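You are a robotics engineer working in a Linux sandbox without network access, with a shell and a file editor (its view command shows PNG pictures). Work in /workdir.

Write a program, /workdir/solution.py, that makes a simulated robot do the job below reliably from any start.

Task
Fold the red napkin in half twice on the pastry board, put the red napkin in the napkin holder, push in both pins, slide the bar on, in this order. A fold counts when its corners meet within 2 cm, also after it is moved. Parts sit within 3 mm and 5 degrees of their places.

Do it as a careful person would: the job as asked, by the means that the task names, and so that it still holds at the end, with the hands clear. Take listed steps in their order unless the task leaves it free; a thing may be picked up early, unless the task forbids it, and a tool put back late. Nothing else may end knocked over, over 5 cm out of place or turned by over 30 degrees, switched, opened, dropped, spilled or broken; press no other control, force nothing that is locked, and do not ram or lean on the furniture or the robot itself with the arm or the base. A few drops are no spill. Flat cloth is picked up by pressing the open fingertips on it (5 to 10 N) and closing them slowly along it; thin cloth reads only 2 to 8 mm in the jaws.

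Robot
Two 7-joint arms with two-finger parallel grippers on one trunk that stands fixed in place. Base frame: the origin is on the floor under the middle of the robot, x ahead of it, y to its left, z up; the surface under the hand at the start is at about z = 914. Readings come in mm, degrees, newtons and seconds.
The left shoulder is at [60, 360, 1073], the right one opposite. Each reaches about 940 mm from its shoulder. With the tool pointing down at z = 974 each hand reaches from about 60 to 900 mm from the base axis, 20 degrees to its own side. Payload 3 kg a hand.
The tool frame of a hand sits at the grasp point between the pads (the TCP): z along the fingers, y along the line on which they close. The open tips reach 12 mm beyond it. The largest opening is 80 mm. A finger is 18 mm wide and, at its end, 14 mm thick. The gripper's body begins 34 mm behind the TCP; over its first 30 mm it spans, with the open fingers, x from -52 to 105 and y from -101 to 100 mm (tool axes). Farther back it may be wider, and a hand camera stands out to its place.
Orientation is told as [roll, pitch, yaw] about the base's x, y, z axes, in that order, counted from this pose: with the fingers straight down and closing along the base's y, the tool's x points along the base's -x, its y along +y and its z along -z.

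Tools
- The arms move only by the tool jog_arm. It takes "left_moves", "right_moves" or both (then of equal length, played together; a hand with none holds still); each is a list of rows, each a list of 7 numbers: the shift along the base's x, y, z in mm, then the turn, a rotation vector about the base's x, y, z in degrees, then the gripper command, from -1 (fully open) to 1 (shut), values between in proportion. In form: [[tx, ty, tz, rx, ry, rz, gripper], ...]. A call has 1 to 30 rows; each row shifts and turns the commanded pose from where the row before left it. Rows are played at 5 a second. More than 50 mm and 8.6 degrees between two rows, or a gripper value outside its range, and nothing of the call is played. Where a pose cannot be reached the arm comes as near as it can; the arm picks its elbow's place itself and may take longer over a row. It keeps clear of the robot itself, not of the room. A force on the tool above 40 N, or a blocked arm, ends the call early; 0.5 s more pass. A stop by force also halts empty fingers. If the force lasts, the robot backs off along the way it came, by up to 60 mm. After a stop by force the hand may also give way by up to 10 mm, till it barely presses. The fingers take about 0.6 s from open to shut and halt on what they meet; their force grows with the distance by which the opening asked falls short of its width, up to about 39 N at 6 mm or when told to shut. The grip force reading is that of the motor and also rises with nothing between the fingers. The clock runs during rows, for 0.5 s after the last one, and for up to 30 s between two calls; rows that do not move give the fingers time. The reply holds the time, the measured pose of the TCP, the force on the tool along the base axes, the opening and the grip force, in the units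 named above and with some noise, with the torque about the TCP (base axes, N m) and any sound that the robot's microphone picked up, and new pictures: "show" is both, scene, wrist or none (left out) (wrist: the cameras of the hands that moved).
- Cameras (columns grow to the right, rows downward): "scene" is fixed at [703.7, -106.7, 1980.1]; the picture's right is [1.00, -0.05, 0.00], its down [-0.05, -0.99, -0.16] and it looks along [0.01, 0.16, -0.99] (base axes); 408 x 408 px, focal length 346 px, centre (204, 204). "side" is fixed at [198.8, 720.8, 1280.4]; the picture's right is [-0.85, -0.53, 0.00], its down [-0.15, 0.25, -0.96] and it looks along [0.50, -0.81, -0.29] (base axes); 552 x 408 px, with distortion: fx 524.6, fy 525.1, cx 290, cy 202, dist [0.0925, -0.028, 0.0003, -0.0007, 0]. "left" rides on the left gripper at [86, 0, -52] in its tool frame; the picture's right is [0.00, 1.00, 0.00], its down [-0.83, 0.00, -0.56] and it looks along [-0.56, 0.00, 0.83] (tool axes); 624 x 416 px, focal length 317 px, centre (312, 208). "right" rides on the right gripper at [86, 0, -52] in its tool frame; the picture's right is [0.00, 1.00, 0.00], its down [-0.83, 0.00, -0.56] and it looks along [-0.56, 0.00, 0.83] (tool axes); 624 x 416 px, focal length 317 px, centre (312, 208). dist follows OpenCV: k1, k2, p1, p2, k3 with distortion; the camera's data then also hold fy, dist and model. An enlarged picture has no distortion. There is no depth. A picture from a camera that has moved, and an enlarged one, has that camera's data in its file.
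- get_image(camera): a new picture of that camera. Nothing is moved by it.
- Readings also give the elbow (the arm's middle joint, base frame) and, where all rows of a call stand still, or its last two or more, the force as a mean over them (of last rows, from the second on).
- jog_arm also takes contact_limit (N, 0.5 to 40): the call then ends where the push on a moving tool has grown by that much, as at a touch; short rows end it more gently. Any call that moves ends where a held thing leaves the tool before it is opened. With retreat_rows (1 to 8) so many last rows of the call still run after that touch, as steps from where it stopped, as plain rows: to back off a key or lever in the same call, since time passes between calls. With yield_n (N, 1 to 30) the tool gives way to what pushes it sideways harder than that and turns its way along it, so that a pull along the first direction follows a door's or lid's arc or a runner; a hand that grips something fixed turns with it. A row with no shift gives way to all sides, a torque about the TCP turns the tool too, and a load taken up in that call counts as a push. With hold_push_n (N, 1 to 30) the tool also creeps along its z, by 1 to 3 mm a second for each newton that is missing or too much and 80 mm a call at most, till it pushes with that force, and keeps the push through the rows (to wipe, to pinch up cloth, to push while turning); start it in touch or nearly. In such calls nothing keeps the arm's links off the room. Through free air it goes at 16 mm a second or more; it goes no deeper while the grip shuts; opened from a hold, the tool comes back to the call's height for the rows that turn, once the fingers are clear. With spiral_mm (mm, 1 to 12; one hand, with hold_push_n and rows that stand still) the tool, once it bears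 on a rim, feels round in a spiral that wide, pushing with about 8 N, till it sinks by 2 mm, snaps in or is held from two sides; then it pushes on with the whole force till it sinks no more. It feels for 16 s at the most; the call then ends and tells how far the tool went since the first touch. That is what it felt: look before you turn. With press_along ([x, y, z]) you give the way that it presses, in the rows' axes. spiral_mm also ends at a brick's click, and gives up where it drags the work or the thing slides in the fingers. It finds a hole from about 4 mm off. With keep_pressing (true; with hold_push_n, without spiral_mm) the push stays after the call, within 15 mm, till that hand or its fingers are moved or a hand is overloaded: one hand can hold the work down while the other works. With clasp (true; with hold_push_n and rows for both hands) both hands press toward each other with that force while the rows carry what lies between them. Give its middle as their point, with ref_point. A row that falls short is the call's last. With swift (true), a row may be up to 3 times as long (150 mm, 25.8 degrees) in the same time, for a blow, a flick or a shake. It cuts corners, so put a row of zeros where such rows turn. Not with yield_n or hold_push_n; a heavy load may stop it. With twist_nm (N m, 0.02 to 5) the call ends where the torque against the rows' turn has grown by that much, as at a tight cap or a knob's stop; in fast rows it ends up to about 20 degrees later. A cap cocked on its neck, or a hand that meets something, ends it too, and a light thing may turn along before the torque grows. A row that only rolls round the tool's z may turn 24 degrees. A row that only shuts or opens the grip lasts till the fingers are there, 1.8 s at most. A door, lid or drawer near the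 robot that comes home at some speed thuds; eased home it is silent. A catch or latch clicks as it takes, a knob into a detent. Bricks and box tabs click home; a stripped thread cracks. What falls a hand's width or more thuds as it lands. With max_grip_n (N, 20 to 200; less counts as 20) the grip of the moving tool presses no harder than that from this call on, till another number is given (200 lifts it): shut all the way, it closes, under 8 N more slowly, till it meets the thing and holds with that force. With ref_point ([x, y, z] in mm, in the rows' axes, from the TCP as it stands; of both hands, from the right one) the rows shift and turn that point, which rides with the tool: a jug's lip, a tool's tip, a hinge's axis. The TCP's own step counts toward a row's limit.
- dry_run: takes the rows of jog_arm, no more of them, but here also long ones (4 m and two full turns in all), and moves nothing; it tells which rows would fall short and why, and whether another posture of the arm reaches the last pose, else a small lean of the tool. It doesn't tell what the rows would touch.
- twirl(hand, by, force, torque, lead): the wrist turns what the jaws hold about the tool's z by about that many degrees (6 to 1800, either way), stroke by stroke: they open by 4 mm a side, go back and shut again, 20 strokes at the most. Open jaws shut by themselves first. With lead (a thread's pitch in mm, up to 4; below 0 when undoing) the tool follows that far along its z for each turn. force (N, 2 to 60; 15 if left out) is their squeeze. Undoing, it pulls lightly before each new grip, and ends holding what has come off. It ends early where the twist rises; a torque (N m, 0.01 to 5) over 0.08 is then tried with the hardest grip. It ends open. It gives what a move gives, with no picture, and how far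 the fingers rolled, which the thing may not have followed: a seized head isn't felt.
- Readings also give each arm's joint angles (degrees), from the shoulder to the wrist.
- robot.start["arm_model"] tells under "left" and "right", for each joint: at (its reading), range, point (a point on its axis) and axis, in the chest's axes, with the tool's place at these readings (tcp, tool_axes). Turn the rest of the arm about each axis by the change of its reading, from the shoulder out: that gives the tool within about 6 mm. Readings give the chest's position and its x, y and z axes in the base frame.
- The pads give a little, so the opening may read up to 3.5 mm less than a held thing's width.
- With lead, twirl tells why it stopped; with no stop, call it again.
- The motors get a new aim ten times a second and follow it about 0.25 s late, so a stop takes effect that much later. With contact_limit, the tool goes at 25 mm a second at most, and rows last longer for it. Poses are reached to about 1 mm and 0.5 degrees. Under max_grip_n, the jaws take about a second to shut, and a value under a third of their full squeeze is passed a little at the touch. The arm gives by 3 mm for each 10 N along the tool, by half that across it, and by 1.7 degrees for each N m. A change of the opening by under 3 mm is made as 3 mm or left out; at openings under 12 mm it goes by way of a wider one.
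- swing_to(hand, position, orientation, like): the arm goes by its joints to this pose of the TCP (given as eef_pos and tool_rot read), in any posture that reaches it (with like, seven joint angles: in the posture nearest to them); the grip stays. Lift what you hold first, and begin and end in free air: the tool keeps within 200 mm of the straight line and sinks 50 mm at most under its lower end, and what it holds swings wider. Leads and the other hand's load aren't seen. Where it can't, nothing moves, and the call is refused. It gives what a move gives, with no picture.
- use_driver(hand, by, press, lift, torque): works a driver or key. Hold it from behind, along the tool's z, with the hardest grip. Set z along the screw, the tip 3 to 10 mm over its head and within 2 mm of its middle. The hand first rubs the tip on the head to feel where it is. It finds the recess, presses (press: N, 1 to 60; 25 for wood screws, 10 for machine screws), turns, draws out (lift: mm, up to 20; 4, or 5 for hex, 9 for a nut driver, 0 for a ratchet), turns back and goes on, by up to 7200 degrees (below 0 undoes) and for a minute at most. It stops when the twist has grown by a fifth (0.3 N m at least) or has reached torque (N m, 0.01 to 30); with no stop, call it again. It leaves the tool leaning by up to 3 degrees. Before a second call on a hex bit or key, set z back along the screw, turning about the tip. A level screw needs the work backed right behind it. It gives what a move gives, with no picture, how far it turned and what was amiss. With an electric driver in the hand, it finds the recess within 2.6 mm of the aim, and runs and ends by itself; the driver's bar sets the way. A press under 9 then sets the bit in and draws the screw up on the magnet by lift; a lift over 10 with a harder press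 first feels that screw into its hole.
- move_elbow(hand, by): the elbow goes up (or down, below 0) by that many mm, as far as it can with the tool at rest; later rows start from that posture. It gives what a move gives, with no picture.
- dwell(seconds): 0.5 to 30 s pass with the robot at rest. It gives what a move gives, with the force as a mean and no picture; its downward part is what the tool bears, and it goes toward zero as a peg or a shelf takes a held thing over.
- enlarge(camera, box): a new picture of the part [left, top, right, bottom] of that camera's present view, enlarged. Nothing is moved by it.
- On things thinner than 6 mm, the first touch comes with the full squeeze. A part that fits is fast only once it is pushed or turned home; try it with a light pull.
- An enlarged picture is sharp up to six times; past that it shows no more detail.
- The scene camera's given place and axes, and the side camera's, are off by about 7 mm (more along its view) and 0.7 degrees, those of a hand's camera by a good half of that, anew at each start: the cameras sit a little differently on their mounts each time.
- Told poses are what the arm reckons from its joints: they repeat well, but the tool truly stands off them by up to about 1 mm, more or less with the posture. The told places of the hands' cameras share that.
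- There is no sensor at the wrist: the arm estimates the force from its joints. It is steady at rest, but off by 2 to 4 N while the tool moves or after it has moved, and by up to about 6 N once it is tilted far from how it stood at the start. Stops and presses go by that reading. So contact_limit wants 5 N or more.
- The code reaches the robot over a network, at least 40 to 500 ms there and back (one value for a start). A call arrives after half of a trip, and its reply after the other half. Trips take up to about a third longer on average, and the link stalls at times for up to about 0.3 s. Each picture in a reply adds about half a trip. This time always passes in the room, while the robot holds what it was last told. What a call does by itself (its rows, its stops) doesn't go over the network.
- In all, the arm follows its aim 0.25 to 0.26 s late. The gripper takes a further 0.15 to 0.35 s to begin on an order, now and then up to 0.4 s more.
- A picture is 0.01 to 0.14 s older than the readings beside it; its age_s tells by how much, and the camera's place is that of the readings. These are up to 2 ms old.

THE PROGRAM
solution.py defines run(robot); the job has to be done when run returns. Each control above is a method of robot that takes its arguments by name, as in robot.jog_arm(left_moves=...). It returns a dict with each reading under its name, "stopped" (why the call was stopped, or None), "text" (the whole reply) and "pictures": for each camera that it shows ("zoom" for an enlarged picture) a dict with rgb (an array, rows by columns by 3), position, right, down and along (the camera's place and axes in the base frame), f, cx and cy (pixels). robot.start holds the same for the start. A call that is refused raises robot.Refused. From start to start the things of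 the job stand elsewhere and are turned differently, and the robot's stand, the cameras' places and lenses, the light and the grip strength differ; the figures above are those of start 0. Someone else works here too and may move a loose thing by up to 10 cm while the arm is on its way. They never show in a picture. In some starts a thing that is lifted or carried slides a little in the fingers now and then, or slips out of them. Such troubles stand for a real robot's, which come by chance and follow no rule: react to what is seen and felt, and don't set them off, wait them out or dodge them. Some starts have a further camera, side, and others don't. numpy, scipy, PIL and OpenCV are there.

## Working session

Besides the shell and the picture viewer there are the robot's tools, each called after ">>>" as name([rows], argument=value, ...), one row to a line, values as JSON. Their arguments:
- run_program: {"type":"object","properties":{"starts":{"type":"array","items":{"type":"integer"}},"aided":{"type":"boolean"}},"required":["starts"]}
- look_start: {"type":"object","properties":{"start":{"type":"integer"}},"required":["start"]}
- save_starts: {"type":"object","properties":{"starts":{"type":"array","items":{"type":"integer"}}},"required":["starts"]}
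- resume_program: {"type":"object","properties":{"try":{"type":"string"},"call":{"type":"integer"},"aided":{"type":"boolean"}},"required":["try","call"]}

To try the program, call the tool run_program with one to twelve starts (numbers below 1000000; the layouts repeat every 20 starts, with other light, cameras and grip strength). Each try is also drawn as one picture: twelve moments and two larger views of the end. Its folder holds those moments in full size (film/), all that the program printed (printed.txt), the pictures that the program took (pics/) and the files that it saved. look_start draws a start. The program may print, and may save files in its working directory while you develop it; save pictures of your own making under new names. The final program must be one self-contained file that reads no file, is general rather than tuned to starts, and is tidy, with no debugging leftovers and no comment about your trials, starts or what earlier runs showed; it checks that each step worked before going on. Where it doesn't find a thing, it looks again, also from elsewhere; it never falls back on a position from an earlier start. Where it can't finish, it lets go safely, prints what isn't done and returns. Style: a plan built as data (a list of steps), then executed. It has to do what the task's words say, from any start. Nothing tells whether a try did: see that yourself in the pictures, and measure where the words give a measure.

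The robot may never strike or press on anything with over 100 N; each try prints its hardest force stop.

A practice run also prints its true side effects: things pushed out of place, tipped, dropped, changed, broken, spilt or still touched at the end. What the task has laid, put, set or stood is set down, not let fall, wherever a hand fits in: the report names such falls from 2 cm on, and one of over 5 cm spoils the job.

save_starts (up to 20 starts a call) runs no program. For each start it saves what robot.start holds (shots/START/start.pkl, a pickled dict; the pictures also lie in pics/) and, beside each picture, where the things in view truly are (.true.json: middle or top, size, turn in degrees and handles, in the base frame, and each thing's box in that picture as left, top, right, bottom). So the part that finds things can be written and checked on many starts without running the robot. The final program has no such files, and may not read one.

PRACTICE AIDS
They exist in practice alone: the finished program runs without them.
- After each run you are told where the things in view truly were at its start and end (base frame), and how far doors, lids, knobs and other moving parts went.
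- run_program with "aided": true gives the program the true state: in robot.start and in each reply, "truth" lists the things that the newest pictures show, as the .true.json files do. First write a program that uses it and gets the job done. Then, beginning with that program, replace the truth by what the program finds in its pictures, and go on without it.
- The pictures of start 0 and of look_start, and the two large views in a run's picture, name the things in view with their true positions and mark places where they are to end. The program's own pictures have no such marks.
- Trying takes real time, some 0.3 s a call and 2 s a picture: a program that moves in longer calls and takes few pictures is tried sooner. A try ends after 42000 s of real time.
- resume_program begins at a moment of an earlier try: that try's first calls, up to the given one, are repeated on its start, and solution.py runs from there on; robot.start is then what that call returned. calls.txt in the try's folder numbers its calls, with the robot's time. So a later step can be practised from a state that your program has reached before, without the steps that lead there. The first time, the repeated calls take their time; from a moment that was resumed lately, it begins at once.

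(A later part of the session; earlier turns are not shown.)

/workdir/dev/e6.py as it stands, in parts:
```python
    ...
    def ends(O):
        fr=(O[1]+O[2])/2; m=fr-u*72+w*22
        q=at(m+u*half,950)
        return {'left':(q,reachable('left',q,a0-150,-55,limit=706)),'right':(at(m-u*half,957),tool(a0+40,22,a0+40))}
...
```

```bash
cd /workdir && cat src/4_cloth.py; ls runs/081_start451 runs/081_start451/film
```

```text
# ---------------------------------------------------------------- the job

class Job:
    """The robot, and what it has found out so far."""

    def __init__(self, robot):
        self.robot = robot
        self.arms = Arms(robot)
        self.mount = {h: np.zeros(6) for h in HANDS}
        self.stone = {}
        self.board = self.holder = self.napkin = None
        self.views = []         # the pictures of the last survey
        self.outline = None     # the napkin's edge in them
        self.surveyed = None    # the arms' reply at that time
        self.attempt = 0        # how often the present step has been tried before
        self.last_seen = None   # where the part of the present step was last known to be

    def view(self, hand):
        picture = self.robot.get_image(camera=hand)["pictures"][hand]
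        view = partial(View, picture, self.arms.pose(hand), self.arms.gap(hand), self.mount[hand])
        if hand not in self.stone:
            self.stone[hand] = stone_tone(view())
        return view(self.stone[hand])


def mirrored(hand, x, y, z, yaw, lean=0.0, azimuth=0.0):
    """A pose given for the left hand, as either hand takes it on its own side."""
    side = SIDE[hand]
    return vec(x, y * side, z), tool(yaw * side, lean, azimuth * side)


def aside(hand):
    return mirrored(hand, 600, 330, 1090, -90)


def reaching(hand, p, yaw, azimuth=None):
    """The most upright axes with that yaw in which a hand reaches a point."""
    azimuth = heading(p - SHOULDER[hand]) if azimuth is None else azimuth
    return tool(yaw, least_lean(hand, (p, yaw, azimuth)), azimuth)


def calibrate(job):
    views = {h: [] for h in HANDS}
    for pose in [(560, 230, 1150, 0), (660, 190, 1030, -60, 20, 120), (700, 210, 1060, -70),
                 (660, 190, 1020, -150)]:
        job.arms.move({h: mirrored(h, *pose) for h in HANDS})
        for hand in HANDS:
            views[hand].append(job.view(hand))
    job.mount = {h: fit_mount(views[h]) for h in HANDS}


# ---------------------------------------------------------------- the napkin

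CLOTH_TCP = BOARD_TOP + TIP
HANG = 142      # the height at which a napkin held by its crease hangs clear of the board
# Legs (lean of the hand at the end, [(distance back, height), ...]) by which it is laid down.
FIRST_LAY = [(12, [(0, HANG)]), (4, [(4, 132), (66, 116)]), (12, [(118, 72), (175, 8)])]
SECOND_LAY = [(0, [(0, HANG), (3, 131), (60, 118), (105, 114)]), (12, [(150, 68), (205, 8)])]


def look_at_board(job):
    for x, y, z in [(700, 130, 1130), (740, 170, 1230), (640, 230, 1230)]:
        job.arms.opening.update(dict.fromkeys(HANDS, 80))
        job.arms.move({h: mirrored(h, x, y, z, -90) for h in HANDS})
        views = [job.view(h) for h in HANDS]
        with suppress(Failed):
            job.board = find_board(views)
            return views
    raise Failed("the pastry board is not in view")


def survey(job):
    """The napkin as it lies on the board; it is looked at anew once the arms have moved."""
    if job.surveyed is not job.arms.reply:
        job.views = look_at_board(job)
        job.outline = napkin_outline(job.views, job.board)
        job.napkin = napkin_rect(job.outline, job.board.yaw)
        job.surveyed = job.arms.reply
    return job.napkin


def measures(job, length, width):
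    """Whether the napkin's outline has these shares of its full size."""
    napkin = survey(job)
    return all(-27 < size - share * NAPKIN < 15
               for size, share in ((napkin.length, length), (napkin.width, width)))


def check_unmoved(job, view):
    """A last look from close by, before the fingers go down on the napkin."""
    area = job.napkin._replace(length=job.napkin.length + 80, width=job.napkin.width + 80)
    if agreement(job.views, view, area) < 0.45:
        raise Failed("the napkin has been moved")


def survey_error(job, hand):
    """How far along the napkin the checks under a hand lie from where the survey put them."""
    view = job.view(hand)
    check_unmoved(job, view)
    under = Rect(at(job.arms.pos(hand), BOARD_TOP + 1), job.napkin.yaw, 120, 100)
    shifts = np.outer(np.arange(-5, 5.5, 0.5), under.u)
    return max(shifts, key=partial(agreement, job.views, view, under))


def check_held(job, hands):
    for hand in hands:
        if not job.arms.holds(hand):
            raise Failed(f"the {hand} hand holds nothing")


def pinch(job, hands):
    """Press the open fingertips on the cloth and shut them along it."""
    arms = job.arms
    arms.jaws(hands, 40)
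    arms.press(dict.fromkeys(hands, 7.5), BOARD_TOP + 1)
    arms.jaws(hands, 0, rows=2)


def gather(job, hand):
    """Draw both layers up into a ridge, low enough to stand upright, and grip it by its sides."""
    arms = job.arms
    touch = arms.press({hand: 9}, BOARD_TOP + 1)[hand]
    arms.play({hand: [arms.aim[hand]] * 10}, open_to=44)
    arms.move({hand: (at(arms.aim[hand][0], touch + 6), None)}, step=6)
    arms.play({hand: [arms.aim[hand]] * 8}, open_to=14)
    arms.jaws([hand], 0)


def hang_and_lay(job, way, grips, legs):
    """Lift a ridge till both halves hang, then lay them down as one, going back along a way.

    grips gives for each hand its place across the way and its axes.
    """
    arms = job.arms
    for lean, leg in legs:
        check_held(job, grips)
        arms.move({h: (*[way.point(-back, across, up) for back, up in leg],
                       turn(-lean * way.w) @ axes) for h, (across, axes) in grips.items()}, step=12)
    check_held(job, grips)
    arms.jaws(grips, 50)
    arms.shift(dict.fromkeys(grips, 50 * Z - 12 * way.u), step=15)


def on_middle_line(job, across):
    """A point halfway along the open napkin. An end that hangs off the board is no guide."""
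    napkin, guesses = job.napkin, []
    margins = {end: job.board.margin(napkin.point(end * NAPKIN / 2, across)) for end in (-1, 1)}
    along, beside = ((job.outline - napkin.point(0, across)) @ np.c_[napkin.u, napkin.w]).T
    for end, margin in margins.items():
        middles = along[(np.abs(beside) < 40) & (end * along > 120)] - end * NAPKIN / 2
        if middles.size and margin >= min(0, max(margins.values())):
            guesses.append(np.median(middles))
    if not guesses:
        raise Failed("the napkin's edge is not in view")
    return napkin.point(np.mean(guesses), across)


def fold_once(job):
    """Both hands lift the open napkin by the line across its middle."""
    if not measures(job, 1, 1):
        raise Failed("the napkin does not lie open")
    arms, board, napkin, inset = job.arms, job.board, job.napkin, 45
    arms.move({h: (on_middle_line(job, (napkin.width / 2 - inset) * SIDE[h]) + 55 * Z,
                   tool(napkin.yaw - 90 * SIDE[h])) for h in HANDS})
    arms.shift({h: survey_error(job, h) for h in HANDS})
    pinch(job, HANDS)
    arms.shift(dict.fromkeys(HANDS, 20 * Z), step=10)
    way = Rect(at(board.point(np.clip(805 - board.centre[0], 5, 60), 8), CLOTH_TCP), board.yaw)
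    grips = {h: ((NAPKIN / 2 - inset - 1) * SIDE[h], tool(way.yaw - 90 * SIDE[h])) for h in HANDS}
    hang_and_lay(job, way, grips, FIRST_LAY)


def fold_again(job):
    """The right hand lifts the strip by its middle and lays the new crease toward the holder."""
    if not measures(job, 0.5, 1):
        raise Failed("the napkin does not lie folded in half")
    arms, board, napkin = job.arms, job.board, job.napkin
    end = at(board.point(-70, -135), CLOTH_TCP)
    ways = [Rect(end + 205 * toward(yaw), yaw) for yaw in board.yaw + np.arange(90, 115)]
    way = next((w for w in ways if in_reach(RIGHT, w.point(0, 0, HANG), DOWN)), ways[-1])
    axes = reaching(RIGHT, napkin.point(10, 0, 135), napkin.yaw, napkin.yaw)
    arms.move({RIGHT: (napkin.point(10, 0, 45), axes), LEFT: aside(LEFT)})
    check_unmoved(job, job.view(RIGHT))
    gather(job, RIGHT)
    arms.shift({RIGHT: 110 * Z}, step=12)
    axes = reaching(RIGHT, way.point(0, 0, HANG), way.yaw - 90)
    hang_and_lay(job, way, {RIGHT: (0, axes)}, SECOND_LAY)


def grip_crease(job):
    """One finger holds the layers down while the other turns the crease up against it."""
    arms, napkin = job.arms, job.napkin
    opening, flap = 32 + 4 * job.attempt, 18 + 4 * job.attempt
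    pinned = napkin.point(0, flap - napkin.width / 2)
    arms.opening[RIGHT] = opening
    arms.move({RIGHT: (at(pinned - opening / 2 * napkin.w, CLOTH_TCP + 60),
                       tool(napkin.yaw, 3, napkin.yaw + 90))})
    check_unmoved(job, job.view(RIGHT))
    touch = arms.press({RIGHT: 5}, BOARD_TOP + 3)[RIGHT]
    arms.attempt({RIGHT: (at(pinned - 7 * napkin.w, arms.aim[RIGHT][0][2]), None)}, 2, open_to=14)
    arms.attempt({RIGHT: (at(pinned - 6 * napkin.w, touch - 1), None)})
    arms.jaws([RIGHT], 0)
    check_held(job, [RIGHT])


def slide_napkin(job, hand, centre, by, surface, end_yaw):
    """Press on the napkin's middle with open fingers, then shift and turn it as one piece."""
    arms = job.arms
    lean = least_lean(hand, (centre + 50 * Z, end_yaw, end_yaw))
    arms.opening[hand] = 80
    arms.move({hand: (at(job.napkin.centre, surface + 60), tool(end_yaw - by, lean)),
               OTHER[hand]: aside(OTHER[hand])})
    arms.press({hand: 8}, surface)
    goal = at(centre, arms.aim[hand][0][2])
    for yaw in (end_yaw - 0.45 * by, end_yaw):
        arms.move({hand: (goal, tool(yaw, lean))}, step=10, turn_step=6.5)
    arms.shift({hand: 50 * Z})


def look_for_holder(job):
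    """Find the holder with the right hand's camera. Gives the view that showed it."""
    middle = job.holder.centre if job.holder else vec(690, -325, 0)
    for x, y, z in [(0, -45, 1095), (0, -120, 1190), (-40, 20, 1190)]:
        job.arms.opening[RIGHT] = 80
        job.arms.move({RIGHT: (at(middle + vec(x, y, 0), z), tool(90)), LEFT: aside(LEFT)})
        view = job.view(RIGHT)
        with suppress(Failed):
            job.holder = find_holder([view])
            return view
    raise Failed("the napkin holder is not in view")


def carry_napkin(job):
    """Draw the square into the holder by its crease, low, so that it stays flat."""
    arms, napkin, holder = job.arms, job.napkin, job.holder
    grip_crease(job)
    arms.move({RIGHT: (at(arms.aim[RIGHT][0] - 25 * napkin.w, CLOTH_TCP + 40), None)}, step=12)
    check_held(job, [RIGHT])
    end = holder.point(0, 10 - napkin.width / 2)
    way = [(110, CLOTH_TCP + 40), (30, CLOTH_TCP + 25), (0, HOLDER_FLOOR + TIP + 7)]
    arms.move({RIGHT: (*[at(end + y * holder.w, z) for y, z in way], tool(holder.yaw))}, step=16)
    check_held(job, [RIGHT])
    arms.jaws([RIGHT], 30)
    arms.shift({RIGHT: 50 * Z}, step=20)
    job.napkin = napkin._replace(centre=holder.centre)


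def centred_in_holder(job):
    view = look_for_holder(job)
    holder = job.holder
    napkin = job.napkin = find_checks([view], holder.point(0, 0, 8), holder.yaw)
    return norm((napkin.centre - holder.centre)[:2]) < 18 and abs(napkin.yaw - holder.yaw) < 8


def centre_napkin(job):
    by = job.holder.yaw - job.napkin.yaw
    slide_napkin(job, RIGHT, job.holder.centre, by, HOLDER_FLOOR + 4, 90)


runs/081_start451:
calls.txt
film
film.png
pics
printed.txt
solution.py

runs/081_start451/film:
00_0s.png
01_31s.png
02_57s.png
03_95s.png
04_119s.png
05_156s.png
06_199s.png
07_248s.png
08_307s.png
09_421s.png
10_523s.png
11_617s.png
```

```bash
cd /workdir && cat > dev/ends.py <<'E'
import sys,glob
from PIL import Image, ImageDraw
ds=sorted(glob.glob(f'runs/{sys.argv[1]}_start*'))
W,Hh=450,300
G=Image.new('RGB',(W*4,Hh*((len(ds)+3)//4)))
for i,d in enumerate(ds):
    im=Image.open(d+'/film.png').convert('RGB').crop((660,600,1260,1000)).resize((W,Hh))
    ImageDraw.Draw(im).text((4,4),d[5:],fill='white')
    G.paste(im,(i%4*W,i//4*Hh))
G.save('v/ends.png')
E
python3 dev/ends.py 081
```

```text
(no output)
```

View /workdir/v/ends.png

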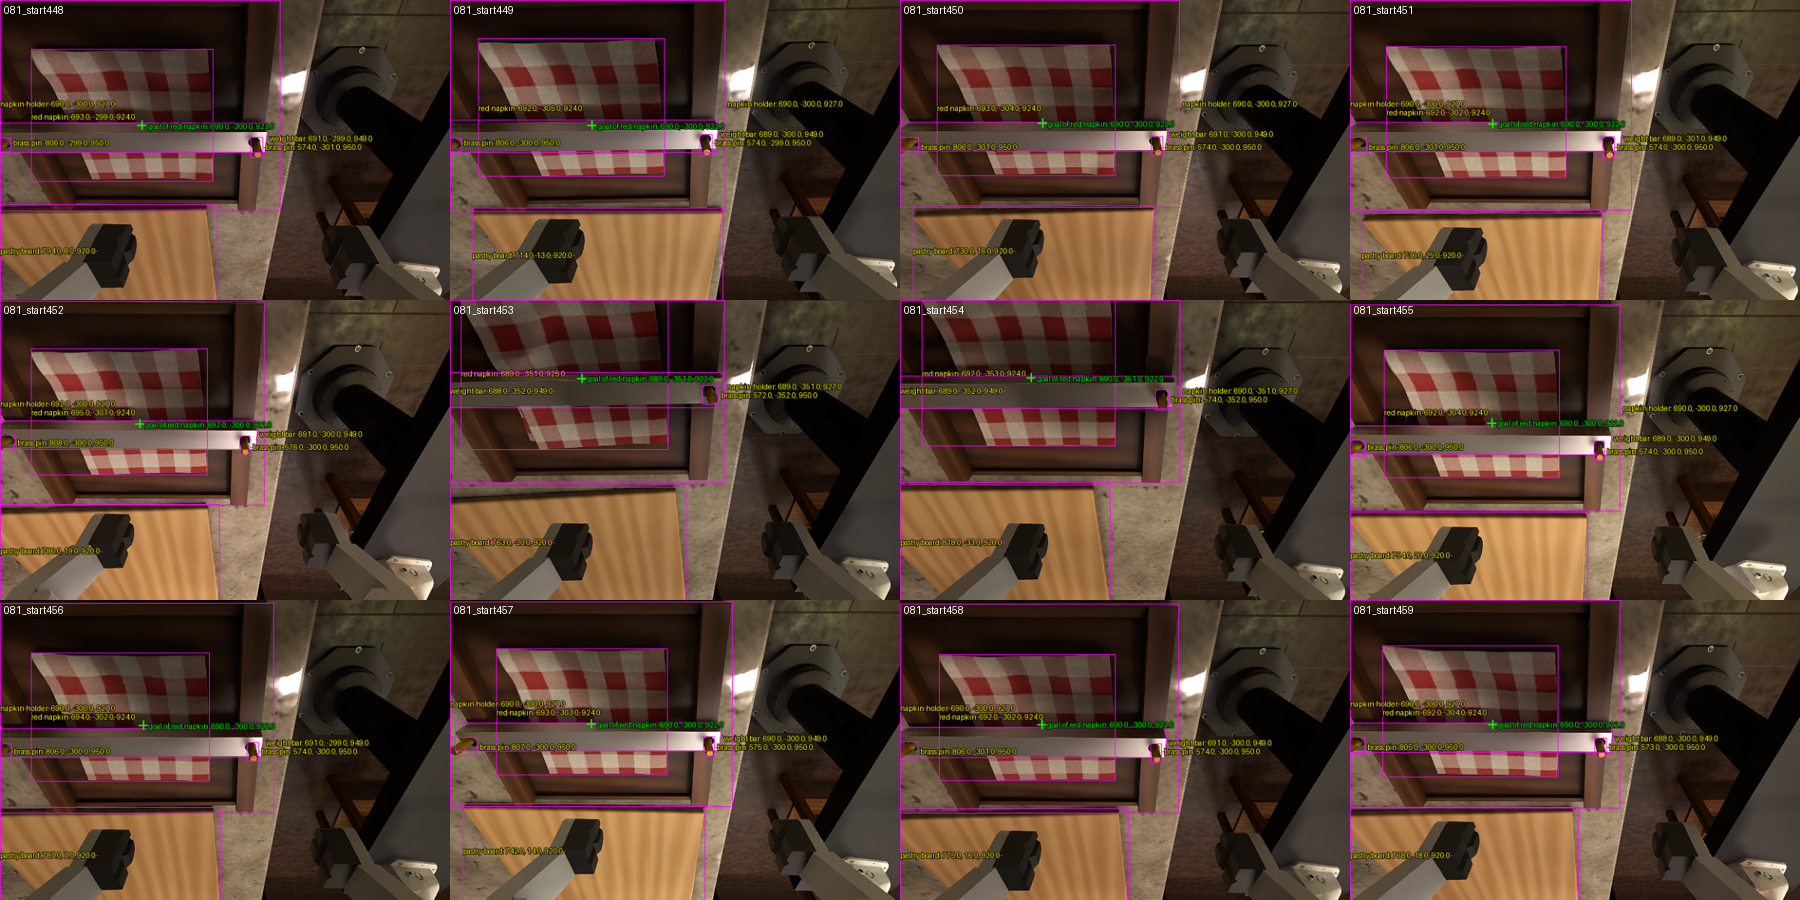

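>>> run_program(starts=[460,461,462,463,464,465,466,467,477,478,479,483])

```text
start 460: the program ran to its end; ended at 410 s after 284 calls; force stops 0; side effects: none; picture: runs/082_start460/film.png
truly, at the start (base frame, mm): red napkin middle [755.0, 17.0, 927.0], its own corners [[606.0, 157.0, 915.0], [612.0, -124.0, 915.0], [905.0, -128.0, 927.0], [900.0, 166.0, 927.0]], 97% lying open; pastry board top [809.0, 14.0, 926.0], turned -89.0 degrees; napkin holder top [690.0, -300.0, 922.0], turned 0.0 degrees; weight bar middle [666.0, 314.0, 923.0], turned -3.0 degrees; brass pin middle [647.0, 370.0, 946.0], turned -92.0 degrees; brass pin middle [697.0, 368.0, 946.0], turned -92.0 degrees; pin block middle [672.0, 369.0, 924.0], turned -2.0 degrees; bottle stopper middle [661.0, 253.0, 924.0], turned -174.0 degrees; napkin holder middle [690.0, -300.0, 927.0], turned 0.0 degrees; pastry board middle [809.0, 14.0, 920.0], turned -89.0 degrees
truly, at the end (base frame, mm): red napkin middle [692.0, -300.0, 924.0], its own corners [[759.0, -225.0, 925.0], [755.0, -226.0, 924.0], [764.0, -230.0, 923.0], [759.0, -224.0, 926.0]], 26% lying open; pastry board top [809.0, 14.0, 926.0], turned -89.0 degrees; napkin holder top [690.0, -299.0, 922.0], turned 0.0 degrees; weight bar middle [691.0, -300.0, 949.0], turned 0.0 degrees; brass pin middle [574.0, -300.0, 950.0], turned -105.0 degrees; brass pin middle [806.0, -298.0, 950.0], turned -105.0 degrees; pin block middle [670.0, 369.0, 924.0], turned -2.0 degrees; napkin holder middle [690.0, -299.0, 927.0], turned 0.0 degrees; bottle stopper middle [661.0, 253.0, 924.0], turned -174.0 degrees; cutlery drawer middle [736.0, -255.0, 786.0], slid to 0.0 (shut 0.0, open 380.0); towel drawer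 middle [737.0, 172.0, 787.0], slid to 0.0 (shut 0.0, open 380.0); wrap drawer middle [740.0, 527.0, 789.0], slid to 0.0 (shut 0.0, open 380.0); pastry board middle [809.0, 14.0, 920.0], turned -89.0 degrees; tea towel middle [960.0, 501.0, 917.0], its own corners [[793.0, 615.0, 915.0], [795.0, 611.0, 917.0], [802.0, 612.0, 918.0], [807.0, 612.0, 920.0]], 27% lying open
truly, parts that move: cutlery drawer slides from 0 (shut) to 380 (open) mm: 0 at the start, 0 to 0 on the way, 0 at the end; towel drawer slides from 0 (shut) to 380 (open) mm: 0 at the start, 0 to 0 on the way, 0 at the end; wrap drawer slides from 0 (shut) to 380 (open) mm: 0 at the start, 0 to 0 on the way, 0 at the end
put in the far pin: stopped in row 5 (right hand): the held thing left the tool; the commanded pose is now the measured one
put in the near pin: stopped in row 9 (right hand): the held thing left the tool; the commanded pose is now the measured one
put in the near pin: stopped in row 5 (right hand): the held thing left the tool; the commanded pose is now the measured one
Done.

start 461: the program ran to its end; ended at 333 s after 187 calls; force stops 0; side effects: none; picture: runs/082_start461/film.png
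truly, at the start (base frame, mm): red napkin middle [717.0, -50.0, 925.0], its own corners [[574.0, 98.0, 915.0], [568.0, -184.0, 915.0], [860.0, -201.0, 927.0], [869.0, 93.0, 927.0]], 97% lying open; pastry board top [807.0, -32.0, 926.0], turned -87.0 degrees; napkin holder top [690.0, -350.0, 922.0], turned 0.0 degrees; weight bar middle [697.0, 270.0, 923.0], turned 7.0 degrees; brass pin middle [674.0, 371.0, 946.0], turned -110.0 degrees; brass pin middle [721.0, 354.0, 946.0], turned -110.0 degrees; napkin holder middle [690.0, -350.0, 927.0], turned 0.0 degrees; pastry board middle [807.0, -32.0, 920.0], turned -87.0 degrees; bottle stopper middle [661.0, 203.0, 924.0], turned -174.0 degrees; pin block middle [697.0, 363.0, 924.0], turned -20.0 degrees; cutlery drawer middle [736.0, -305.0, 786.0], slid to 0.0 (shut 0.0, open 380.0)
truly, at the end (base frame, mm): red napkin middle [693.0, -351.0, 924.0], its own corners [[764.0, -280.0, 925.0], [760.0, -280.0, 924.0], [765.0, -283.0, 923.0], [764.0, -279.0, 926.0]], 25% lying open; pastry board top [807.0, -32.0, 926.0], turned -87.0 degrees; napkin holder top [690.0, -350.0, 922.0], turned 0.0 degrees; weight bar middle [689.0, -349.0, 949.0], turned 0.0 degrees; brass pin middle [574.0, -351.0, 950.0], turned -105.0 degrees; brass pin middle [806.0, -351.0, 950.0], turned -105.0 degrees; napkin holder middle [690.0, -350.0, 927.0], turned 0.0 degrees; pin block middle [697.0, 363.0, 924.0], turned -20.0 degrees; bottle stopper middle [661.0, 203.0, 924.0], turned -174.0 degrees; cutlery drawer middle [736.0, -305.0, 786.0], slid to 0.0 (shut 0.0, open 380.0); wrap drawer middle [740.0, 477.0, 789.0], slid to 0.0 (shut 0.0, open 380.0); towel drawer middle [737.0, 122.0, 787.0], slid to 0.0 (shut 0.0, open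 380.0); pastry board middle [807.0, -32.0, 920.0], turned -87.0 degrees; tea towel middle [960.0, 451.0, 917.0], its own corners [[793.0, 565.0, 915.0], [795.0, 561.0, 917.0], [802.0, 562.0, 918.0], [807.0, 562.0, 920.0]], 27% lying open
truly, parts that move: cutlery drawer slides from 0 (shut) to 380 (open) mm: 0 at the start, 0 to 0 on the way, 0 at the end; towel drawer slides from 0 (shut) to 380 (open) mm: 0 at the start, 0 to 0 on the way, 0 at the end; wrap drawer slides from 0 (shut) to 380 (open) mm: 0 at the start, 0 to 0 on the way, 0 at the end
Done.

start 462: the program ran to its end; ended at 288 s after 195 calls; force stops 0; side effects: none; picture: runs/082_start462/film.png
truly, at the start (base frame, mm): red napkin middle [750.0, 35.0, 927.0], its own corners [[593.0, 166.0, 915.0], [612.0, -114.0, 927.0], [908.0, -101.0, 927.0], [887.0, 192.0, 926.0]], 97% lying open; pastry board top [792.0, 6.0, 926.0], turned -91.0 degrees; napkin holder top [690.0, -300.0, 922.0], turned 0.0 degrees; weight bar middle [701.0, 310.0, 923.0], turned 5.0 degrees; brass pin middle [705.0, 397.0, 946.0], turned -71.0 degrees; brass pin middle [752.0, 413.0, 946.0], turned -71.0 degrees; bottle stopper middle [661.0, 253.0, 924.0], turned -174.0 degrees; pin block middle [728.0, 405.0, 924.0], turned 19.0 degrees; napkin holder middle [690.0, -300.0, 927.0], turned 0.0 degrees; pastry board middle [792.0, 6.0, 920.0], turned -91.0 degrees; towel drawer middle [737.0, 172.0, 787.0], slid to 0.0 (shut 0.0, open 380.0)
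truly, at the end (base frame, mm): red napkin middle [692.0, -300.0, 924.0], its own corners [[762.0, -228.0, 925.0], [758.0, -229.0, 924.0], [764.0, -233.0, 923.0], [762.0, -227.0, 926.0]], 25% lying open; pastry board top [792.0, 1.0, 926.0], turned -90.0 degrees; napkin holder top [690.0, -300.0, 922.0], turned 0.0 degrees; weight bar middle [689.0, -300.0, 949.0], turned 0.0 degrees; brass pin middle [806.0, -300.0, 950.0], turned -75.0 degrees; brass pin middle [574.0, -301.0, 950.0], turned -75.0 degrees; napkin holder middle [690.0, -300.0, 927.0], turned 0.0 degrees; bottle stopper middle [661.0, 253.0, 924.0], turned -174.0 degrees; pin block middle [726.0, 405.0, 924.0], turned 19.0 degrees; cutlery drawer middle [736.0, -255.0, 786.0], slid to 0.0 (shut 0.0, open 380.0); towel drawer middle [737.0, 172.0, 787.0], slid to 0.0 (shut 0.0, open 380.0); pastry board middle [792.0, 1.0, 920.0], turned -90.0 degrees; tea towel middle [960.0, 501.0, 917.0], its own corners [[793.0, 615.0, 915.0], [795.0, 611.0, 917.0], [802.0, 612.0, 918.0], [807.0, 612.0, 920.0]], 27% lying open
truly, parts that move: towel drawer slides from 0 (shut) to 380 (open) mm: 0 at the start, 0 to 0 on the way, 0 at the end; cutlery drawer slides from 0 (shut) to 380 (open) mm: 0 at the start, 0 to 0 on the way, 0 at the end; wrap drawer slides from 0 (shut) to 380 (open) mm: 0 at the start, 0 to 0 on the way, 0 at the end
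Done.

start 463: the program ran to its end; ended at 280 s after 184 calls; force stops 0; side effects: none; picture: runs/082_start463/film.png
truly, at the start (base frame, mm): red napkin middle [757.0, 26.0, 928.0], its own corners [[609.0, 171.0, 927.0], [607.0, -110.0, 927.0], [902.0, -123.0, 927.0], [907.0, 171.0, 927.0]], 98% lying open; pastry board top [743.0, 17.0, 926.0], turned -89.0 degrees; napkin holder top [690.0, -300.0, 922.0], turned 0.0 degrees; weight bar middle [683.0, 328.0, 923.0], turned -3.0 degrees; brass pin middle [636.0, 402.0, 946.0], turned -103.0 degrees; brass pin middle [685.0, 391.0, 946.0], turned -103.0 degrees; pin block middle [661.0, 397.0, 924.0], turned -13.0 degrees; bottle stopper middle [661.0, 253.0, 924.0], turned -174.0 degrees; napkin holder middle [690.0, -300.0, 927.0], turned 0.0 degrees; pastry board middle [743.0, 17.0, 920.0], turned -89.0 degrees
truly, at the end (base frame, mm): red napkin middle [693.0, -305.0, 924.0], its own corners [[768.0, -237.0, 925.0], [764.0, -238.0, 924.0], [769.0, -241.0, 923.0], [768.0, -236.0, 926.0]], 26% lying open; pastry board top [742.0, 16.0, 926.0], turned -89.0 degrees; napkin holder top [690.0, -301.0, 922.0], turned 0.0 degrees; weight bar middle [688.0, -301.0, 949.0], turned 0.0 degrees; brass pin middle [573.0, -301.0, 950.0], turned -105.0 degrees; brass pin middle [805.0, -301.0, 950.0], turned -105.0 degrees; pin block middle [663.0, 396.0, 924.0], turned -13.0 degrees; napkin holder middle [690.0, -301.0, 927.0], turned 0.0 degrees; bottle stopper middle [661.0, 253.0, 924.0], turned -174.0 degrees; cutlery drawer middle [736.0, -255.0, 786.0], slid to 0.0 (shut 0.0, open 380.0); towel drawer middle [737.0, 172.0, 787.0], slid to 0.0 (shut 0.0, open 380.0);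 pastry board middle [742.0, 16.0, 920.0], turned -89.0 degrees; tea towel middle [960.0, 501.0, 917.0], its own corners [[793.0, 615.0, 915.0], [795.0, 611.0, 917.0], [802.0, 612.0, 918.0], [807.0, 612.0, 920.0]], 27% lying open
truly, parts that move: cutlery drawer slides from 0 (shut) to 380 (open) mm: 0 at the start, 0 to 0 on the way, 0 at the end; towel drawer slides from 0 (shut) to 380 (open) mm: 0 at the start, 0 to 0 on the way, 0 at the end; wrap drawer slides from 0 (shut) to 380 (open) mm: 0 at the start, 0 to 0 on the way, 0 at the end
Done.

start 464: the program ran to its end; ended at 411 s after 272 calls; force stops 0; side effects: none; picture: runs/082_start464/film.png
truly, at the start (base frame, mm): red napkin middle [714.0, 8.0, 928.0], its own corners [[561.0, 148.0, 927.0], [568.0, -133.0, 927.0], [864.0, -136.0, 926.0], [859.0, 158.0, 927.0]], 98% lying open; pastry board top [716.0, 43.0, 926.0], turned -91.0 degrees; napkin holder top [690.0, -300.0, 922.0], turned 0.0 degrees; weight bar middle [689.0, 304.0, 923.0], turned 2.0 degrees; brass pin middle [613.0, 409.0, 946.0], turned -127.0 degrees; brass pin middle [654.0, 379.0, 946.0], turned -127.0 degrees; pin block middle [634.0, 394.0, 924.0], turned -37.0 degrees; bottle stopper middle [661.0, 253.0, 924.0], turned -174.0 degrees; napkin holder middle [690.0, -300.0, 927.0], turned 0.0 degrees; pastry board middle [716.0, 43.0, 920.0], turned -91.0 degrees
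truly, at the end (base frame, mm): red napkin middle [693.0, -301.0, 924.0], its own corners [[765.0, -230.0, 925.0], [761.0, -231.0, 924.0], [765.0, -233.0, 923.0], [765.0, -230.0, 926.0]], 27% lying open; pastry board top [716.0, 41.0, 926.0], turned -91.0 degrees; napkin holder top [691.0, -299.0, 922.0], turned 0.0 degrees; weight bar middle [693.0, -297.0, 949.0], turned 0.0 degrees; brass pin middle [576.0, -298.0, 950.0], turned 45.0 degrees; brass pin middle [808.0, -298.0, 950.0], turned -135.0 degrees; pin block middle [634.0, 394.0, 924.0], turned -37.0 degrees; napkin holder middle [691.0, -299.0, 927.0], turned 0.0 degrees; bottle stopper middle [661.0, 253.0, 924.0], turned -174.0 degrees; cutlery drawer middle [736.0, -255.0, 786.0], slid to 0.0 (shut 0.0, open 380.0); pastry board middle [716.0, 41.0, 920.0], turned -91.0 degrees; towel drawer middle [737.0, 172.0, 787.0], slid to 0.0 (shut 0.0, open 380.0); wrap drawer middle [740.0, 527.0, 789.0], slid to 0.0 (shut 0.0, open 380.0); tea towel middle [960.0, 501.0, 917.0], its own corners [[793.0, 615.0, 915.0], [795.0, 611.0, 917.0], [802.0, 612.0, 918.0], [807.0, 612.0, 920.0]], 27% lying open
truly, parts that move: cutlery drawer slides from 0 (shut) to 380 (open) mm: 0 at the start, 0 to 0 on the way, 0 at the end; towel drawer slides from 0 (shut) to 380 (open) mm: 0 at the start, 0 to 0 on the way, 0 at the end; wrap drawer slides from 0 (shut) to 380 (open) mm: 0 at the start, 0 to 0 on the way, 0 at the end
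put in the near pin: stopped in row 6 (right hand): the held thing left the tool; the commanded pose is now the measured one
put in the near pin: stopped in row 3 (right hand): the held thing left the tool; the commanded pose is now the measured one
Done.

start 465: the program ran to its end; ended at 308 s after 197 calls; force stops 0; side effects: none; picture: runs/082_start465/film.png
truly, at the start (base frame, mm): red napkin middle [722.0, 29.0, 928.0], its own corners [[573.0, 172.0, 927.0], [573.0, -108.0, 927.0], [869.0, -119.0, 927.0], [871.0, 175.0, 927.0]], 96% lying open; pastry board top [730.0, 24.0, 926.0], turned -93.0 degrees; napkin holder top [690.0, -300.0, 922.0], turned 0.0 degrees; weight bar middle [722.0, 313.0, 923.0], turned 5.0 degrees; brass pin middle [602.0, 401.0, 946.0], turned -60.0 degrees; brass pin middle [646.0, 426.0, 946.0], turned -60.0 degrees; bottle stopper middle [661.0, 253.0, 924.0], turned -174.0 degrees; pin block middle [624.0, 414.0, 924.0], turned 30.0 degrees; napkin holder middle [690.0, -300.0, 927.0], turned 0.0 degrees; pastry board middle [730.0, 24.0, 920.0], turned -93.0 degrees
truly, at the end (base frame, mm): red napkin middle [692.0, -302.0, 924.0], its own corners [[763.0, -231.0, 925.0], [760.0, -232.0, 924.0], [766.0, -236.0, 923.0], [763.0, -229.0, 926.0]], 26% lying open; pastry board top [730.0, 24.0, 926.0], turned -93.0 degrees; napkin holder top [689.0, -300.0, 922.0], turned 0.0 degrees; weight bar middle [689.0, -301.0, 949.0], turned 0.0 degrees; brass pin middle [806.0, -300.0, 950.0], turned -66.0 degrees; brass pin middle [574.0, -300.0, 950.0], turned -63.0 degrees; pin block middle [625.0, 414.0, 924.0], turned 31.0 degrees; napkin holder middle [689.0, -300.0, 927.0], turned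 0.0 degrees; bottle stopper middle [661.0, 253.0, 924.0], turned -174.0 degrees; cutlery drawer middle [736.0, -255.0, 786.0], slid to 0.0 (shut 0.0, open 380.0); towel drawer middle [737.0, 172.0, 787.0], slid to 0.0 (shut 0.0, open 380.0); pastry board middle [730.0, 24.0, 920.0], turned -93.0 degrees; wrap drawer middle [740.0, 527.0, 789.0], slid to 0.0 (shut 0.0, open 380.0); tea towel middle [960.0, 501.0, 917.0], its own corners [[793.0, 615.0, 915.0], [795.0, 611.0, 917.0], [802.0, 612.0, 918.0], [807.0, 612.0, 920.0]], 27% lying open
truly, parts that move: cutlery drawer slides from 0 (shut) to 380 (open) mm: 0 at the start, 0 to 0 on the way, 0 at the end; towel drawer slides from 0 (shut) to 380 (open) mm: 0 at the start, 0 to 0 on the way, 0 at the end; wrap drawer slides from 0 (shut) to 380 (open) mm: 0 at the start, 0 to 0 on the way, 0 at the end
Done.

start 466: the program ran to its end; ended at 484 s after 342 calls; force stops 0; side effects: none; picture: runs/082_start466/film.png
truly, at the start (base frame, mm): red napkin middle [724.0, -9.0, 926.0], its own corners [[575.0, 132.0, 915.0], [579.0, -149.0, 915.0], [873.0, -154.0, 927.0], [870.0, 140.0, 927.0]], 97% lying open; pastry board top [807.0, -38.0, 926.0], turned -90.0 degrees; napkin holder top [690.0, -350.0, 922.0], turned 0.0 degrees; weight bar middle [669.0, 257.0, 923.0], turned 4.0 degrees; brass pin middle [705.0, 327.0, 946.0], turned -57.0 degrees; brass pin middle [747.0, 354.0, 946.0], turned -57.0 degrees; napkin holder middle [690.0, -350.0, 927.0], turned 0.0 degrees; bottle stopper middle [661.0, 203.0, 924.0], turned -174.0 degrees; pastry board middle [807.0, -38.0, 920.0], turned -90.0 degrees; pin block middle [726.0, 341.0, 924.0], turned 33.0 degrees; cutlery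 drawer middle [736.0, -305.0, 786.0], slid to 0.0 (shut 0.0, open 380.0)
truly, at the end (base frame, mm): red napkin middle [692.0, -352.0, 924.0], its own corners [[763.0, -279.0, 925.0], [760.0, -281.0, 924.0], [765.0, -284.0, 923.0], [763.0, -279.0, 926.0]], 26% lying open; pastry board top [807.0, -39.0, 926.0], turned -90.0 degrees; napkin holder top [690.0, -350.0, 922.0], turned 0.0 degrees; weight bar middle [690.0, -351.0, 949.0], turned 0.0 degrees; brass pin middle [806.0, -350.0, 950.0], turned -54.0 degrees; brass pin middle [574.0, -350.0, 950.0], turned -45.0 degrees; napkin holder middle [690.0, -350.0, 927.0], turned 0.0 degrees; pin block middle [728.0, 342.0, 924.0], turned 33.0 degrees; bottle stopper middle [649.0, 202.0, 924.0], turned -174.0 degrees; cutlery drawer middle [736.0, -305.0, 786.0], slid to 0.0 (shut 0.0, open 380.0); wrap drawer middle [740.0, 477.0, 789.0], slid to 0.0 (shut 0.0, open 380.0); towel drawer middle [737.0, 122.0, 787.0], slid to 0.0 (shut 0.0, open 380.0); pastry board middle [807.0, -39.0, 920.0], turned -90.0 degrees; tea towel middle [960.0, 451.0, 917.0], its own corners [[793.0, 565.0, 915.0], [795.0, 561.0, 917.0], [802.0, 562.0, 918.0], [807.0, 562.0, 920.0]], 27% lying open
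truly, parts that move: cutlery drawer slides from 0 (shut) to 380 (open) mm: 0 at the start, 0 to 0 on the way, 0 at the end; towel drawer slides from 0 (shut) to 380 (open) mm: 0 at the start, 0 to 0 on the way, 0 at the end; wrap drawer slides from 0 (shut) to 380 (open) mm: 0 at the start, 0 to 0 on the way, 0 at the end
put in the near pin: stopped in row 4 (left hand): the held thing left the tool; the commanded pose is now the measured one
slide the bar on: stopped in row 4 (left hand): the held thing left the tool; the commanded pose is now the measured one
Done.

start 467: the program ran to its end; ended at 318 s after 195 calls; force stops 0; side effects: none; picture: runs/082_start467/film.png
truly, at the start (base frame, mm): red napkin middle [752.0, -31.0, 927.0], its own corners [[602.0, 110.0, 920.0], [606.0, -171.0, 927.0], [902.0, -176.0, 927.0], [898.0, 118.0, 927.0]], 98% lying open; pastry board top [784.0, -22.0, 926.0], turned -93.0 degrees; napkin holder top [690.0, -350.0, 922.0], turned 0.0 degrees; weight bar middle [572.0, 313.0, 923.0], turned 88.0 degrees; brass pin middle [673.0, 274.0, 946.0], turned -74.0 degrees; brass pin middle [721.0, 288.0, 946.0], turned -74.0 degrees; napkin holder middle [690.0, -350.0, 927.0], turned 0.0 degrees; pin block middle [697.0, 281.0, 924.0], turned 16.0 degrees; bottle stopper middle [661.0, 203.0, 924.0], turned -174.0 degrees; pastry board middle [784.0, -22.0, 920.0], turned -93.0 degrees; cutlery drawer middle [736.0, -305.0, 786.0], slid to 0.0 (shut 0.0, open 380.0)
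truly, at the end (base frame, mm): red napkin middle [692.0, -351.0, 924.0], its own corners [[762.0, -279.0, 925.0], [759.0, -280.0, 924.0], [765.0, -284.0, 923.0], [762.0, -278.0, 926.0]], 26% lying open; pastry board top [784.0, -22.0, 926.0], turned -93.0 degrees; napkin holder top [690.0, -350.0, 922.0], turned 0.0 degrees; weight bar middle [691.0, -350.0, 949.0], turned -180.0 degrees; brass pin middle [806.0, -350.0, 950.0], turned -75.0 degrees; brass pin middle [574.0, -350.0, 950.0], turned -75.0 degrees; napkin holder middle [690.0, -350.0, 927.0], turned 0.0 degrees; pin block middle [697.0, 281.0, 924.0], turned 16.0 degrees; bottle stopper middle [661.0, 203.0, 924.0], turned -174.0 degrees; cutlery drawer middle [736.0, -305.0, 786.0], slid to 0.0 (shut 0.0, open 380.0); wrap drawer middle [740.0, 477.0, 789.0], slid to 0.0 (shut 0.0, open 380.0); towel drawer middle [737.0, 122.0, 787.0], slid to 0.0 (shut 0.0, open 380.0); pastry board middle [784.0, -22.0, 920.0], turned -93.0 degrees; tea towel middle [960.0, 451.0, 917.0], its own corners [[793.0, 565.0, 915.0], [795.0, 561.0, 917.0], [802.0, 562.0, 918.0], [807.0, 562.0, 920.0]], 27% lying open
truly, parts that move: cutlery drawer slides from 0 (shut) to 380 (open) mm: 0 at the start, 0 to 0 on the way, 0 at the end; towel drawer slides from 0 (shut) to 380 (open) mm: 0 at the start, 0 to 0 on the way, 0 at the end; wrap drawer slides from 0 (shut) to 380 (open) mm: 0 at the start, 0 to 0 on the way, 0 at the end
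Done.

start 477: the program ran to its end; ended at 300 s after 210 calls; force stops 0; side effects: none; picture: runs/082_start477/film.png
truly, at the start (base frame, mm): red napkin middle [758.0, 42.0, 927.0], its own corners [[606.0, 183.0, 927.0], [612.0, -98.0, 927.0], [908.0, -103.0, 927.0], [904.0, 191.0, 927.0]], 98% lying open; pastry board top [742.0, 14.0, 926.0], turned -91.0 degrees; napkin holder top [690.0, -300.0, 922.0], turned 0.0 degrees; weight bar middle [728.0, 302.0, 923.0], turned 1.0 degrees; brass pin middle [608.0, 382.0, 946.0], turned -66.0 degrees; brass pin middle [654.0, 403.0, 946.0], turned -66.0 degrees; napkin holder middle [690.0, -300.0, 927.0], turned 0.0 degrees; bottle stopper middle [661.0, 254.0, 924.0], turned -174.0 degrees; pin block middle [631.0, 392.0, 924.0], turned 24.0 degrees; pastry board middle [742.0, 14.0, 920.0], turned -91.0 degrees; cutlery drawer middle [736.0, -255.0, 786.0], slid to 0.0 (shut 0.0, open 380.0)
truly, at the end (base frame, mm): red napkin middle [692.0, -304.0, 924.0], its own corners [[764.0, -233.0, 925.0], [760.0, -235.0, 924.0], [766.0, -237.0, 923.0], [764.0, -232.0, 926.0]], 26% lying open; pastry board top [742.0, 12.0, 926.0], turned -91.0 degrees; napkin holder top [690.0, -300.0, 922.0], turned 0.0 degrees; weight bar middle [691.0, -300.0, 949.0], turned 0.0 degrees; brass pin middle [805.0, -300.0, 950.0], turned -75.0 degrees; brass pin middle [574.0, -300.0, 950.0], turned -71.0 degrees; pin block middle [627.0, 392.0, 924.0], turned 24.0 degrees; napkin holder middle [690.0, -300.0, 927.0], turned 0.0 degrees; bottle stopper middle [661.0, 254.0, 924.0], turned -174.0 degrees; cutlery drawer middle [736.0, -255.0, 786.0], slid to 0.0 (shut 0.0, open 380.0); towel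 drawer middle [737.0, 172.0, 787.0], slid to 0.0 (shut 0.0, open 380.0); wrap drawer middle [740.0, 527.0, 789.0], slid to 0.0 (shut 0.0, open 380.0); pastry board middle [742.0, 12.0, 920.0], turned -91.0 degrees; tea towel middle [960.0, 502.0, 917.0], its own corners [[793.0, 616.0, 915.0], [795.0, 611.0, 917.0], [802.0, 612.0, 918.0], [806.0, 612.0, 920.0]], 27% lying open
truly, parts that move: cutlery drawer slides from 0 (shut) to 380 (open) mm: 0 at the start, 0 to 0 on the way, 0 at the end; towel drawer slides from 0 (shut) to 380 (open) mm: 0 at the start, 0 to 0 on the way, 0 at the end; wrap drawer slides from 0 (shut) to 380 (open) mm: 0 at the start, 0 to 0 on the way, 0 at the end
slide the bar on: the part is not in the left hand
Done.

start 478: the program ran to its end; ended at 996 s after 738 calls; force stops 1, the hardest at 40 N; side effects: none; picture: runs/082_start478/film.png
truly, at the start (base frame, mm): red napkin middle [742.0, 34.0, 928.0], its own corners [[587.0, 171.0, 927.0], [599.0, -110.0, 927.0], [895.0, -107.0, 927.0], [885.0, 186.0, 927.0]], 98% lying open; pastry board top [775.0, 18.0, 926.0], turned -87.0 degrees; napkin holder top [690.0, -300.0, 922.0], turned 0.0 degrees; weight bar middle [697.0, 303.0, 923.0], turned -2.0 degrees; brass pin middle [636.0, 379.0, 946.0], turned -85.0 degrees; brass pin middle [686.0, 383.0, 946.0], turned -85.0 degrees; bottle stopper middle [661.0, 253.0, 924.0], turned -174.0 degrees; pin block middle [661.0, 381.0, 924.0], turned 5.0 degrees; napkin holder middle [690.0, -300.0, 927.0], turned 0.0 degrees; pastry board middle [775.0, 18.0, 920.0], turned -87.0 degrees
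truly, at the end (base frame, mm): red napkin middle [689.0, -300.0, 924.0], its own corners [[760.0, -227.0, 925.0], [757.0, -229.0, 924.0], [760.0, -231.0, 923.0], [760.0, -228.0, 926.0]], 26% lying open; pastry board top [775.0, 19.0, 926.0], turned -88.0 degrees; napkin holder top [687.0, -299.0, 922.0], turned 1.0 degrees; weight bar middle [686.0, -300.0, 949.0], turned 1.0 degrees; brass pin middle [803.0, -298.0, 950.0], turned 75.0 degrees; brass pin middle [571.0, -300.0, 950.0], turned -164.0 degrees; napkin holder middle [687.0, -299.0, 927.0], turned 1.0 degrees; bottle stopper middle [661.0, 253.0, 924.0], turned -174.0 degrees; pin block middle [673.0, 401.0, 924.0], turned 16.0 degrees; cutlery drawer middle [736.0, -255.0, 786.0], slid to 0.0 (shut 0.0, open 380.0); towel drawer middle [737.0, 172.0, 787.0], slid to 0.0 (shut 0.0, open 380.0); wrap drawer middle [740.0, 527.0, 789.0], slid to 0.0 (shut 0.0, open 380.0); pastry board middle [775.0, 19.0, 920.0], turned -88.0 degrees; tea towel middle [960.0, 501.0, 917.0], its own corners [[793.0, 615.0, 915.0], [795.0, 611.0, 917.0], [802.0, 612.0, 918.0], [807.0, 612.0, 920.0]], 27% lying open
truly, parts that move: cutlery drawer slides from 0 (shut) to 380 (open) mm: 0 at the start, 0 to 0 on the way, 0 at the end; towel drawer slides from 0 (shut) to 380 (open) mm: 0 at the start, 0 to 0 on the way, 0 at the end; wrap drawer slides from 0 (shut) to 380 (open) mm: 0 at the start, 0 to 0 on the way, 0 at the end
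put in the far pin: stopped in row 5 (left hand): the held thing left the tool; the commanded pose is now the measured one
put in the far pin: the part is not in the left hand
put in the far pin: the fingers do not get down to the pin
put in the far pin: the fingers do not get down to the pin
put in the far pin: the fingers do not get down to the pin
put in the far pin: the fingers do not get down to the pin
put in the far pin: the fingers do not get down to the pin
put in the far pin: the fingers do not get down to the pin
put in the far pin: the fingers do not get down to the pin
put in the far pin: the fingers do not get down to the pin
put in the far pin: the fingers do not get down to the pin
put in the far pin: the pin is not where it should be
put in the near pin: the part is not in the right hand
put in the near pin: the pin is not where it should be
put in the near pin: stopped in row 8 (right hand): the held thing left the tool; the commanded pose is now the measured one
put in the near pin: the fingers do not get down to the pin
put in the near pin: stopped in row 3 (left hand): the held thing left the tool; the commanded pose is now the measured one
put in the near pin: the pin is not where it should be
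Done.

start 479: the program ran to its end; ended at 346 s after 198 calls; force stops 0; side effects: none; picture: runs/082_start479/film.png
truly, at the start (base frame, mm): red napkin middle [737.0, 0.0, 928.0], its own corners [[582.0, 137.0, 927.0], [593.0, -143.0, 927.0], [890.0, -142.0, 927.0], [880.0, 152.0, 927.0]], 98% lying open; pastry board top [768.0, 18.0, 926.0], turned -88.0 degrees; napkin holder top [690.0, -300.0, 922.0], turned 0.0 degrees; weight bar middle [676.0, 331.0, 923.0], turned -1.0 degrees; brass pin middle [695.0, 401.0, 946.0], turned -91.0 degrees; brass pin middle [745.0, 399.0, 946.0], turned -91.0 degrees; napkin holder middle [690.0, -300.0, 927.0], turned 0.0 degrees; pastry board middle [768.0, 18.0, 920.0], turned -88.0 degrees; bottle stopper middle [661.0, 253.0, 924.0], turned -174.0 degrees; cutlery drawer middle [736.0, -255.0, 786.0], slid to 0.0 (shut 0.0, open 380.0); pin block middle [720.0, 400.0, 924.0], turned -1.0 degrees
truly, at the end (base frame, mm): red napkin middle [692.0, -302.0, 924.0], its own corners [[761.0, -229.0, 925.0], [758.0, -230.0, 924.0], [763.0, -233.0, 923.0], [761.0, -228.0, 926.0]], 25% lying open; pastry board top [768.0, 18.0, 926.0], turned -88.0 degrees; napkin holder top [691.0, -300.0, 922.0], turned 0.0 degrees; weight bar middle [692.0, -301.0, 949.0], turned 0.0 degrees; brass pin middle [807.0, -300.0, 950.0], turned -96.0 degrees; brass pin middle [575.0, -300.0, 950.0], turned -95.0 degrees; napkin holder middle [691.0, -300.0, 927.0], turned 0.0 degrees; bottle stopper middle [661.0, 253.0, 924.0], turned -174.0 degrees; pin block middle [722.0, 400.0, 924.0], turned -1.0 degrees; cutlery drawer middle [736.0, -255.0, 786.0], slid to 0.0 (shut 0.0, open 380.0); towel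 drawer middle [737.0, 172.0, 787.0], slid to 0.0 (shut 0.0, open 380.0); wrap drawer middle [740.0, 527.0, 789.0], slid to 0.0 (shut 0.0, open 380.0); pastry board middle [768.0, 18.0, 920.0], turned -88.0 degrees; tea towel middle [960.0, 501.0, 917.0], its own corners [[793.0, 615.0, 915.0], [795.0, 611.0, 917.0], [802.0, 612.0, 918.0], [807.0, 612.0, 920.0]], 27% lying open
truly, parts that move: cutlery drawer slides from 0 (shut) to 380 (open) mm: 0 at the start, 0 to 0 on the way, 0 at the end; towel drawer slides from 0 (shut) to 380 (open) mm: 0 at the start, 0 to 0 on the way, 0 at the end; wrap drawer slides from 0 (shut) to 380 (open) mm: 0 at the start, 0 to 0 on the way, 0 at the end
Done.

start 483: the program ran to its end; ended at 316 s after 203 calls; force stops 0; side effects: none; picture: runs/082_start483/film.png
truly, at the start (base frame, mm): red napkin middle [757.0, 26.0, 928.0], its own corners [[609.0, 171.0, 927.0], [607.0, -110.0, 927.0], [903.0, -122.0, 927.0], [907.0, 171.0, 927.0]], 98% lying open; pastry board top [743.0, 17.0, 926.0], turned -89.0 degrees; napkin holder top [690.0, -300.0, 922.0], turned 0.0 degrees; weight bar middle [683.0, 329.0, 923.0], turned -3.0 degrees; brass pin middle [636.0, 402.0, 946.0], turned -103.0 degrees; brass pin middle [685.0, 391.0, 946.0], turned -103.0 degrees; bottle stopper middle [661.0, 254.0, 924.0], turned -174.0 degrees; napkin holder middle [690.0, -300.0, 927.0], turned 0.0 degrees; pin block middle [661.0, 397.0, 924.0], turned -13.0 degrees; pastry board middle [743.0, 17.0, 920.0], turned -89.0 degrees; cutlery drawer middle [736.0, -255.0, 786.0], slid to 0.0 (shut 0.0, open 380.0)
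truly, at the end (base frame, mm): red napkin middle [694.0, -302.0, 924.0], its own corners [[767.0, -232.0, 925.0], [762.0, -233.0, 924.0], [767.0, -236.0, 923.0], [768.0, -232.0, 926.0]], 26% lying open; pastry board top [743.0, 17.0, 926.0], turned -89.0 degrees; napkin holder top [690.0, -301.0, 922.0], turned 0.0 degrees; weight bar middle [689.0, -301.0, 949.0], turned 0.0 degrees; brass pin middle [574.0, -301.0, 950.0], turned -105.0 degrees; brass pin middle [806.0, -301.0, 950.0], turned -105.0 degrees; pin block middle [663.0, 397.0, 924.0], turned -12.0 degrees; napkin holder middle [690.0, -301.0, 927.0], turned 0.0 degrees; bottle stopper middle [661.0, 254.0, 924.0], turned -174.0 degrees; towel drawer middle [737.0, 172.0, 787.0], slid to 0.0 (shut 0.0, open 380.0); pastry board middle [743.0, 17.0, 920.0], turned -89.0 degrees; tea towel middle [960.0, 502.0, 917.0], its own corners [[793.0, 616.0, 915.0], [795.0, 611.0, 917.0], [802.0, 612.0, 918.0], [806.0, 612.0, 920.0]], 27% lying open
truly, parts that move: cutlery drawer slides from 0 (shut) to 380 (open) mm: 0 at the start, 0 to 0 on the way, 0 at the end; towel drawer slides from 0 (shut) to 380 (open) mm: 0 at the start, 0 to 0 on the way, 0 at the end; wrap drawer slides from 0 (shut) to 380 (open) mm: 0 at the start, 0 to 0 on the way, 0 at the end
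Done.
```

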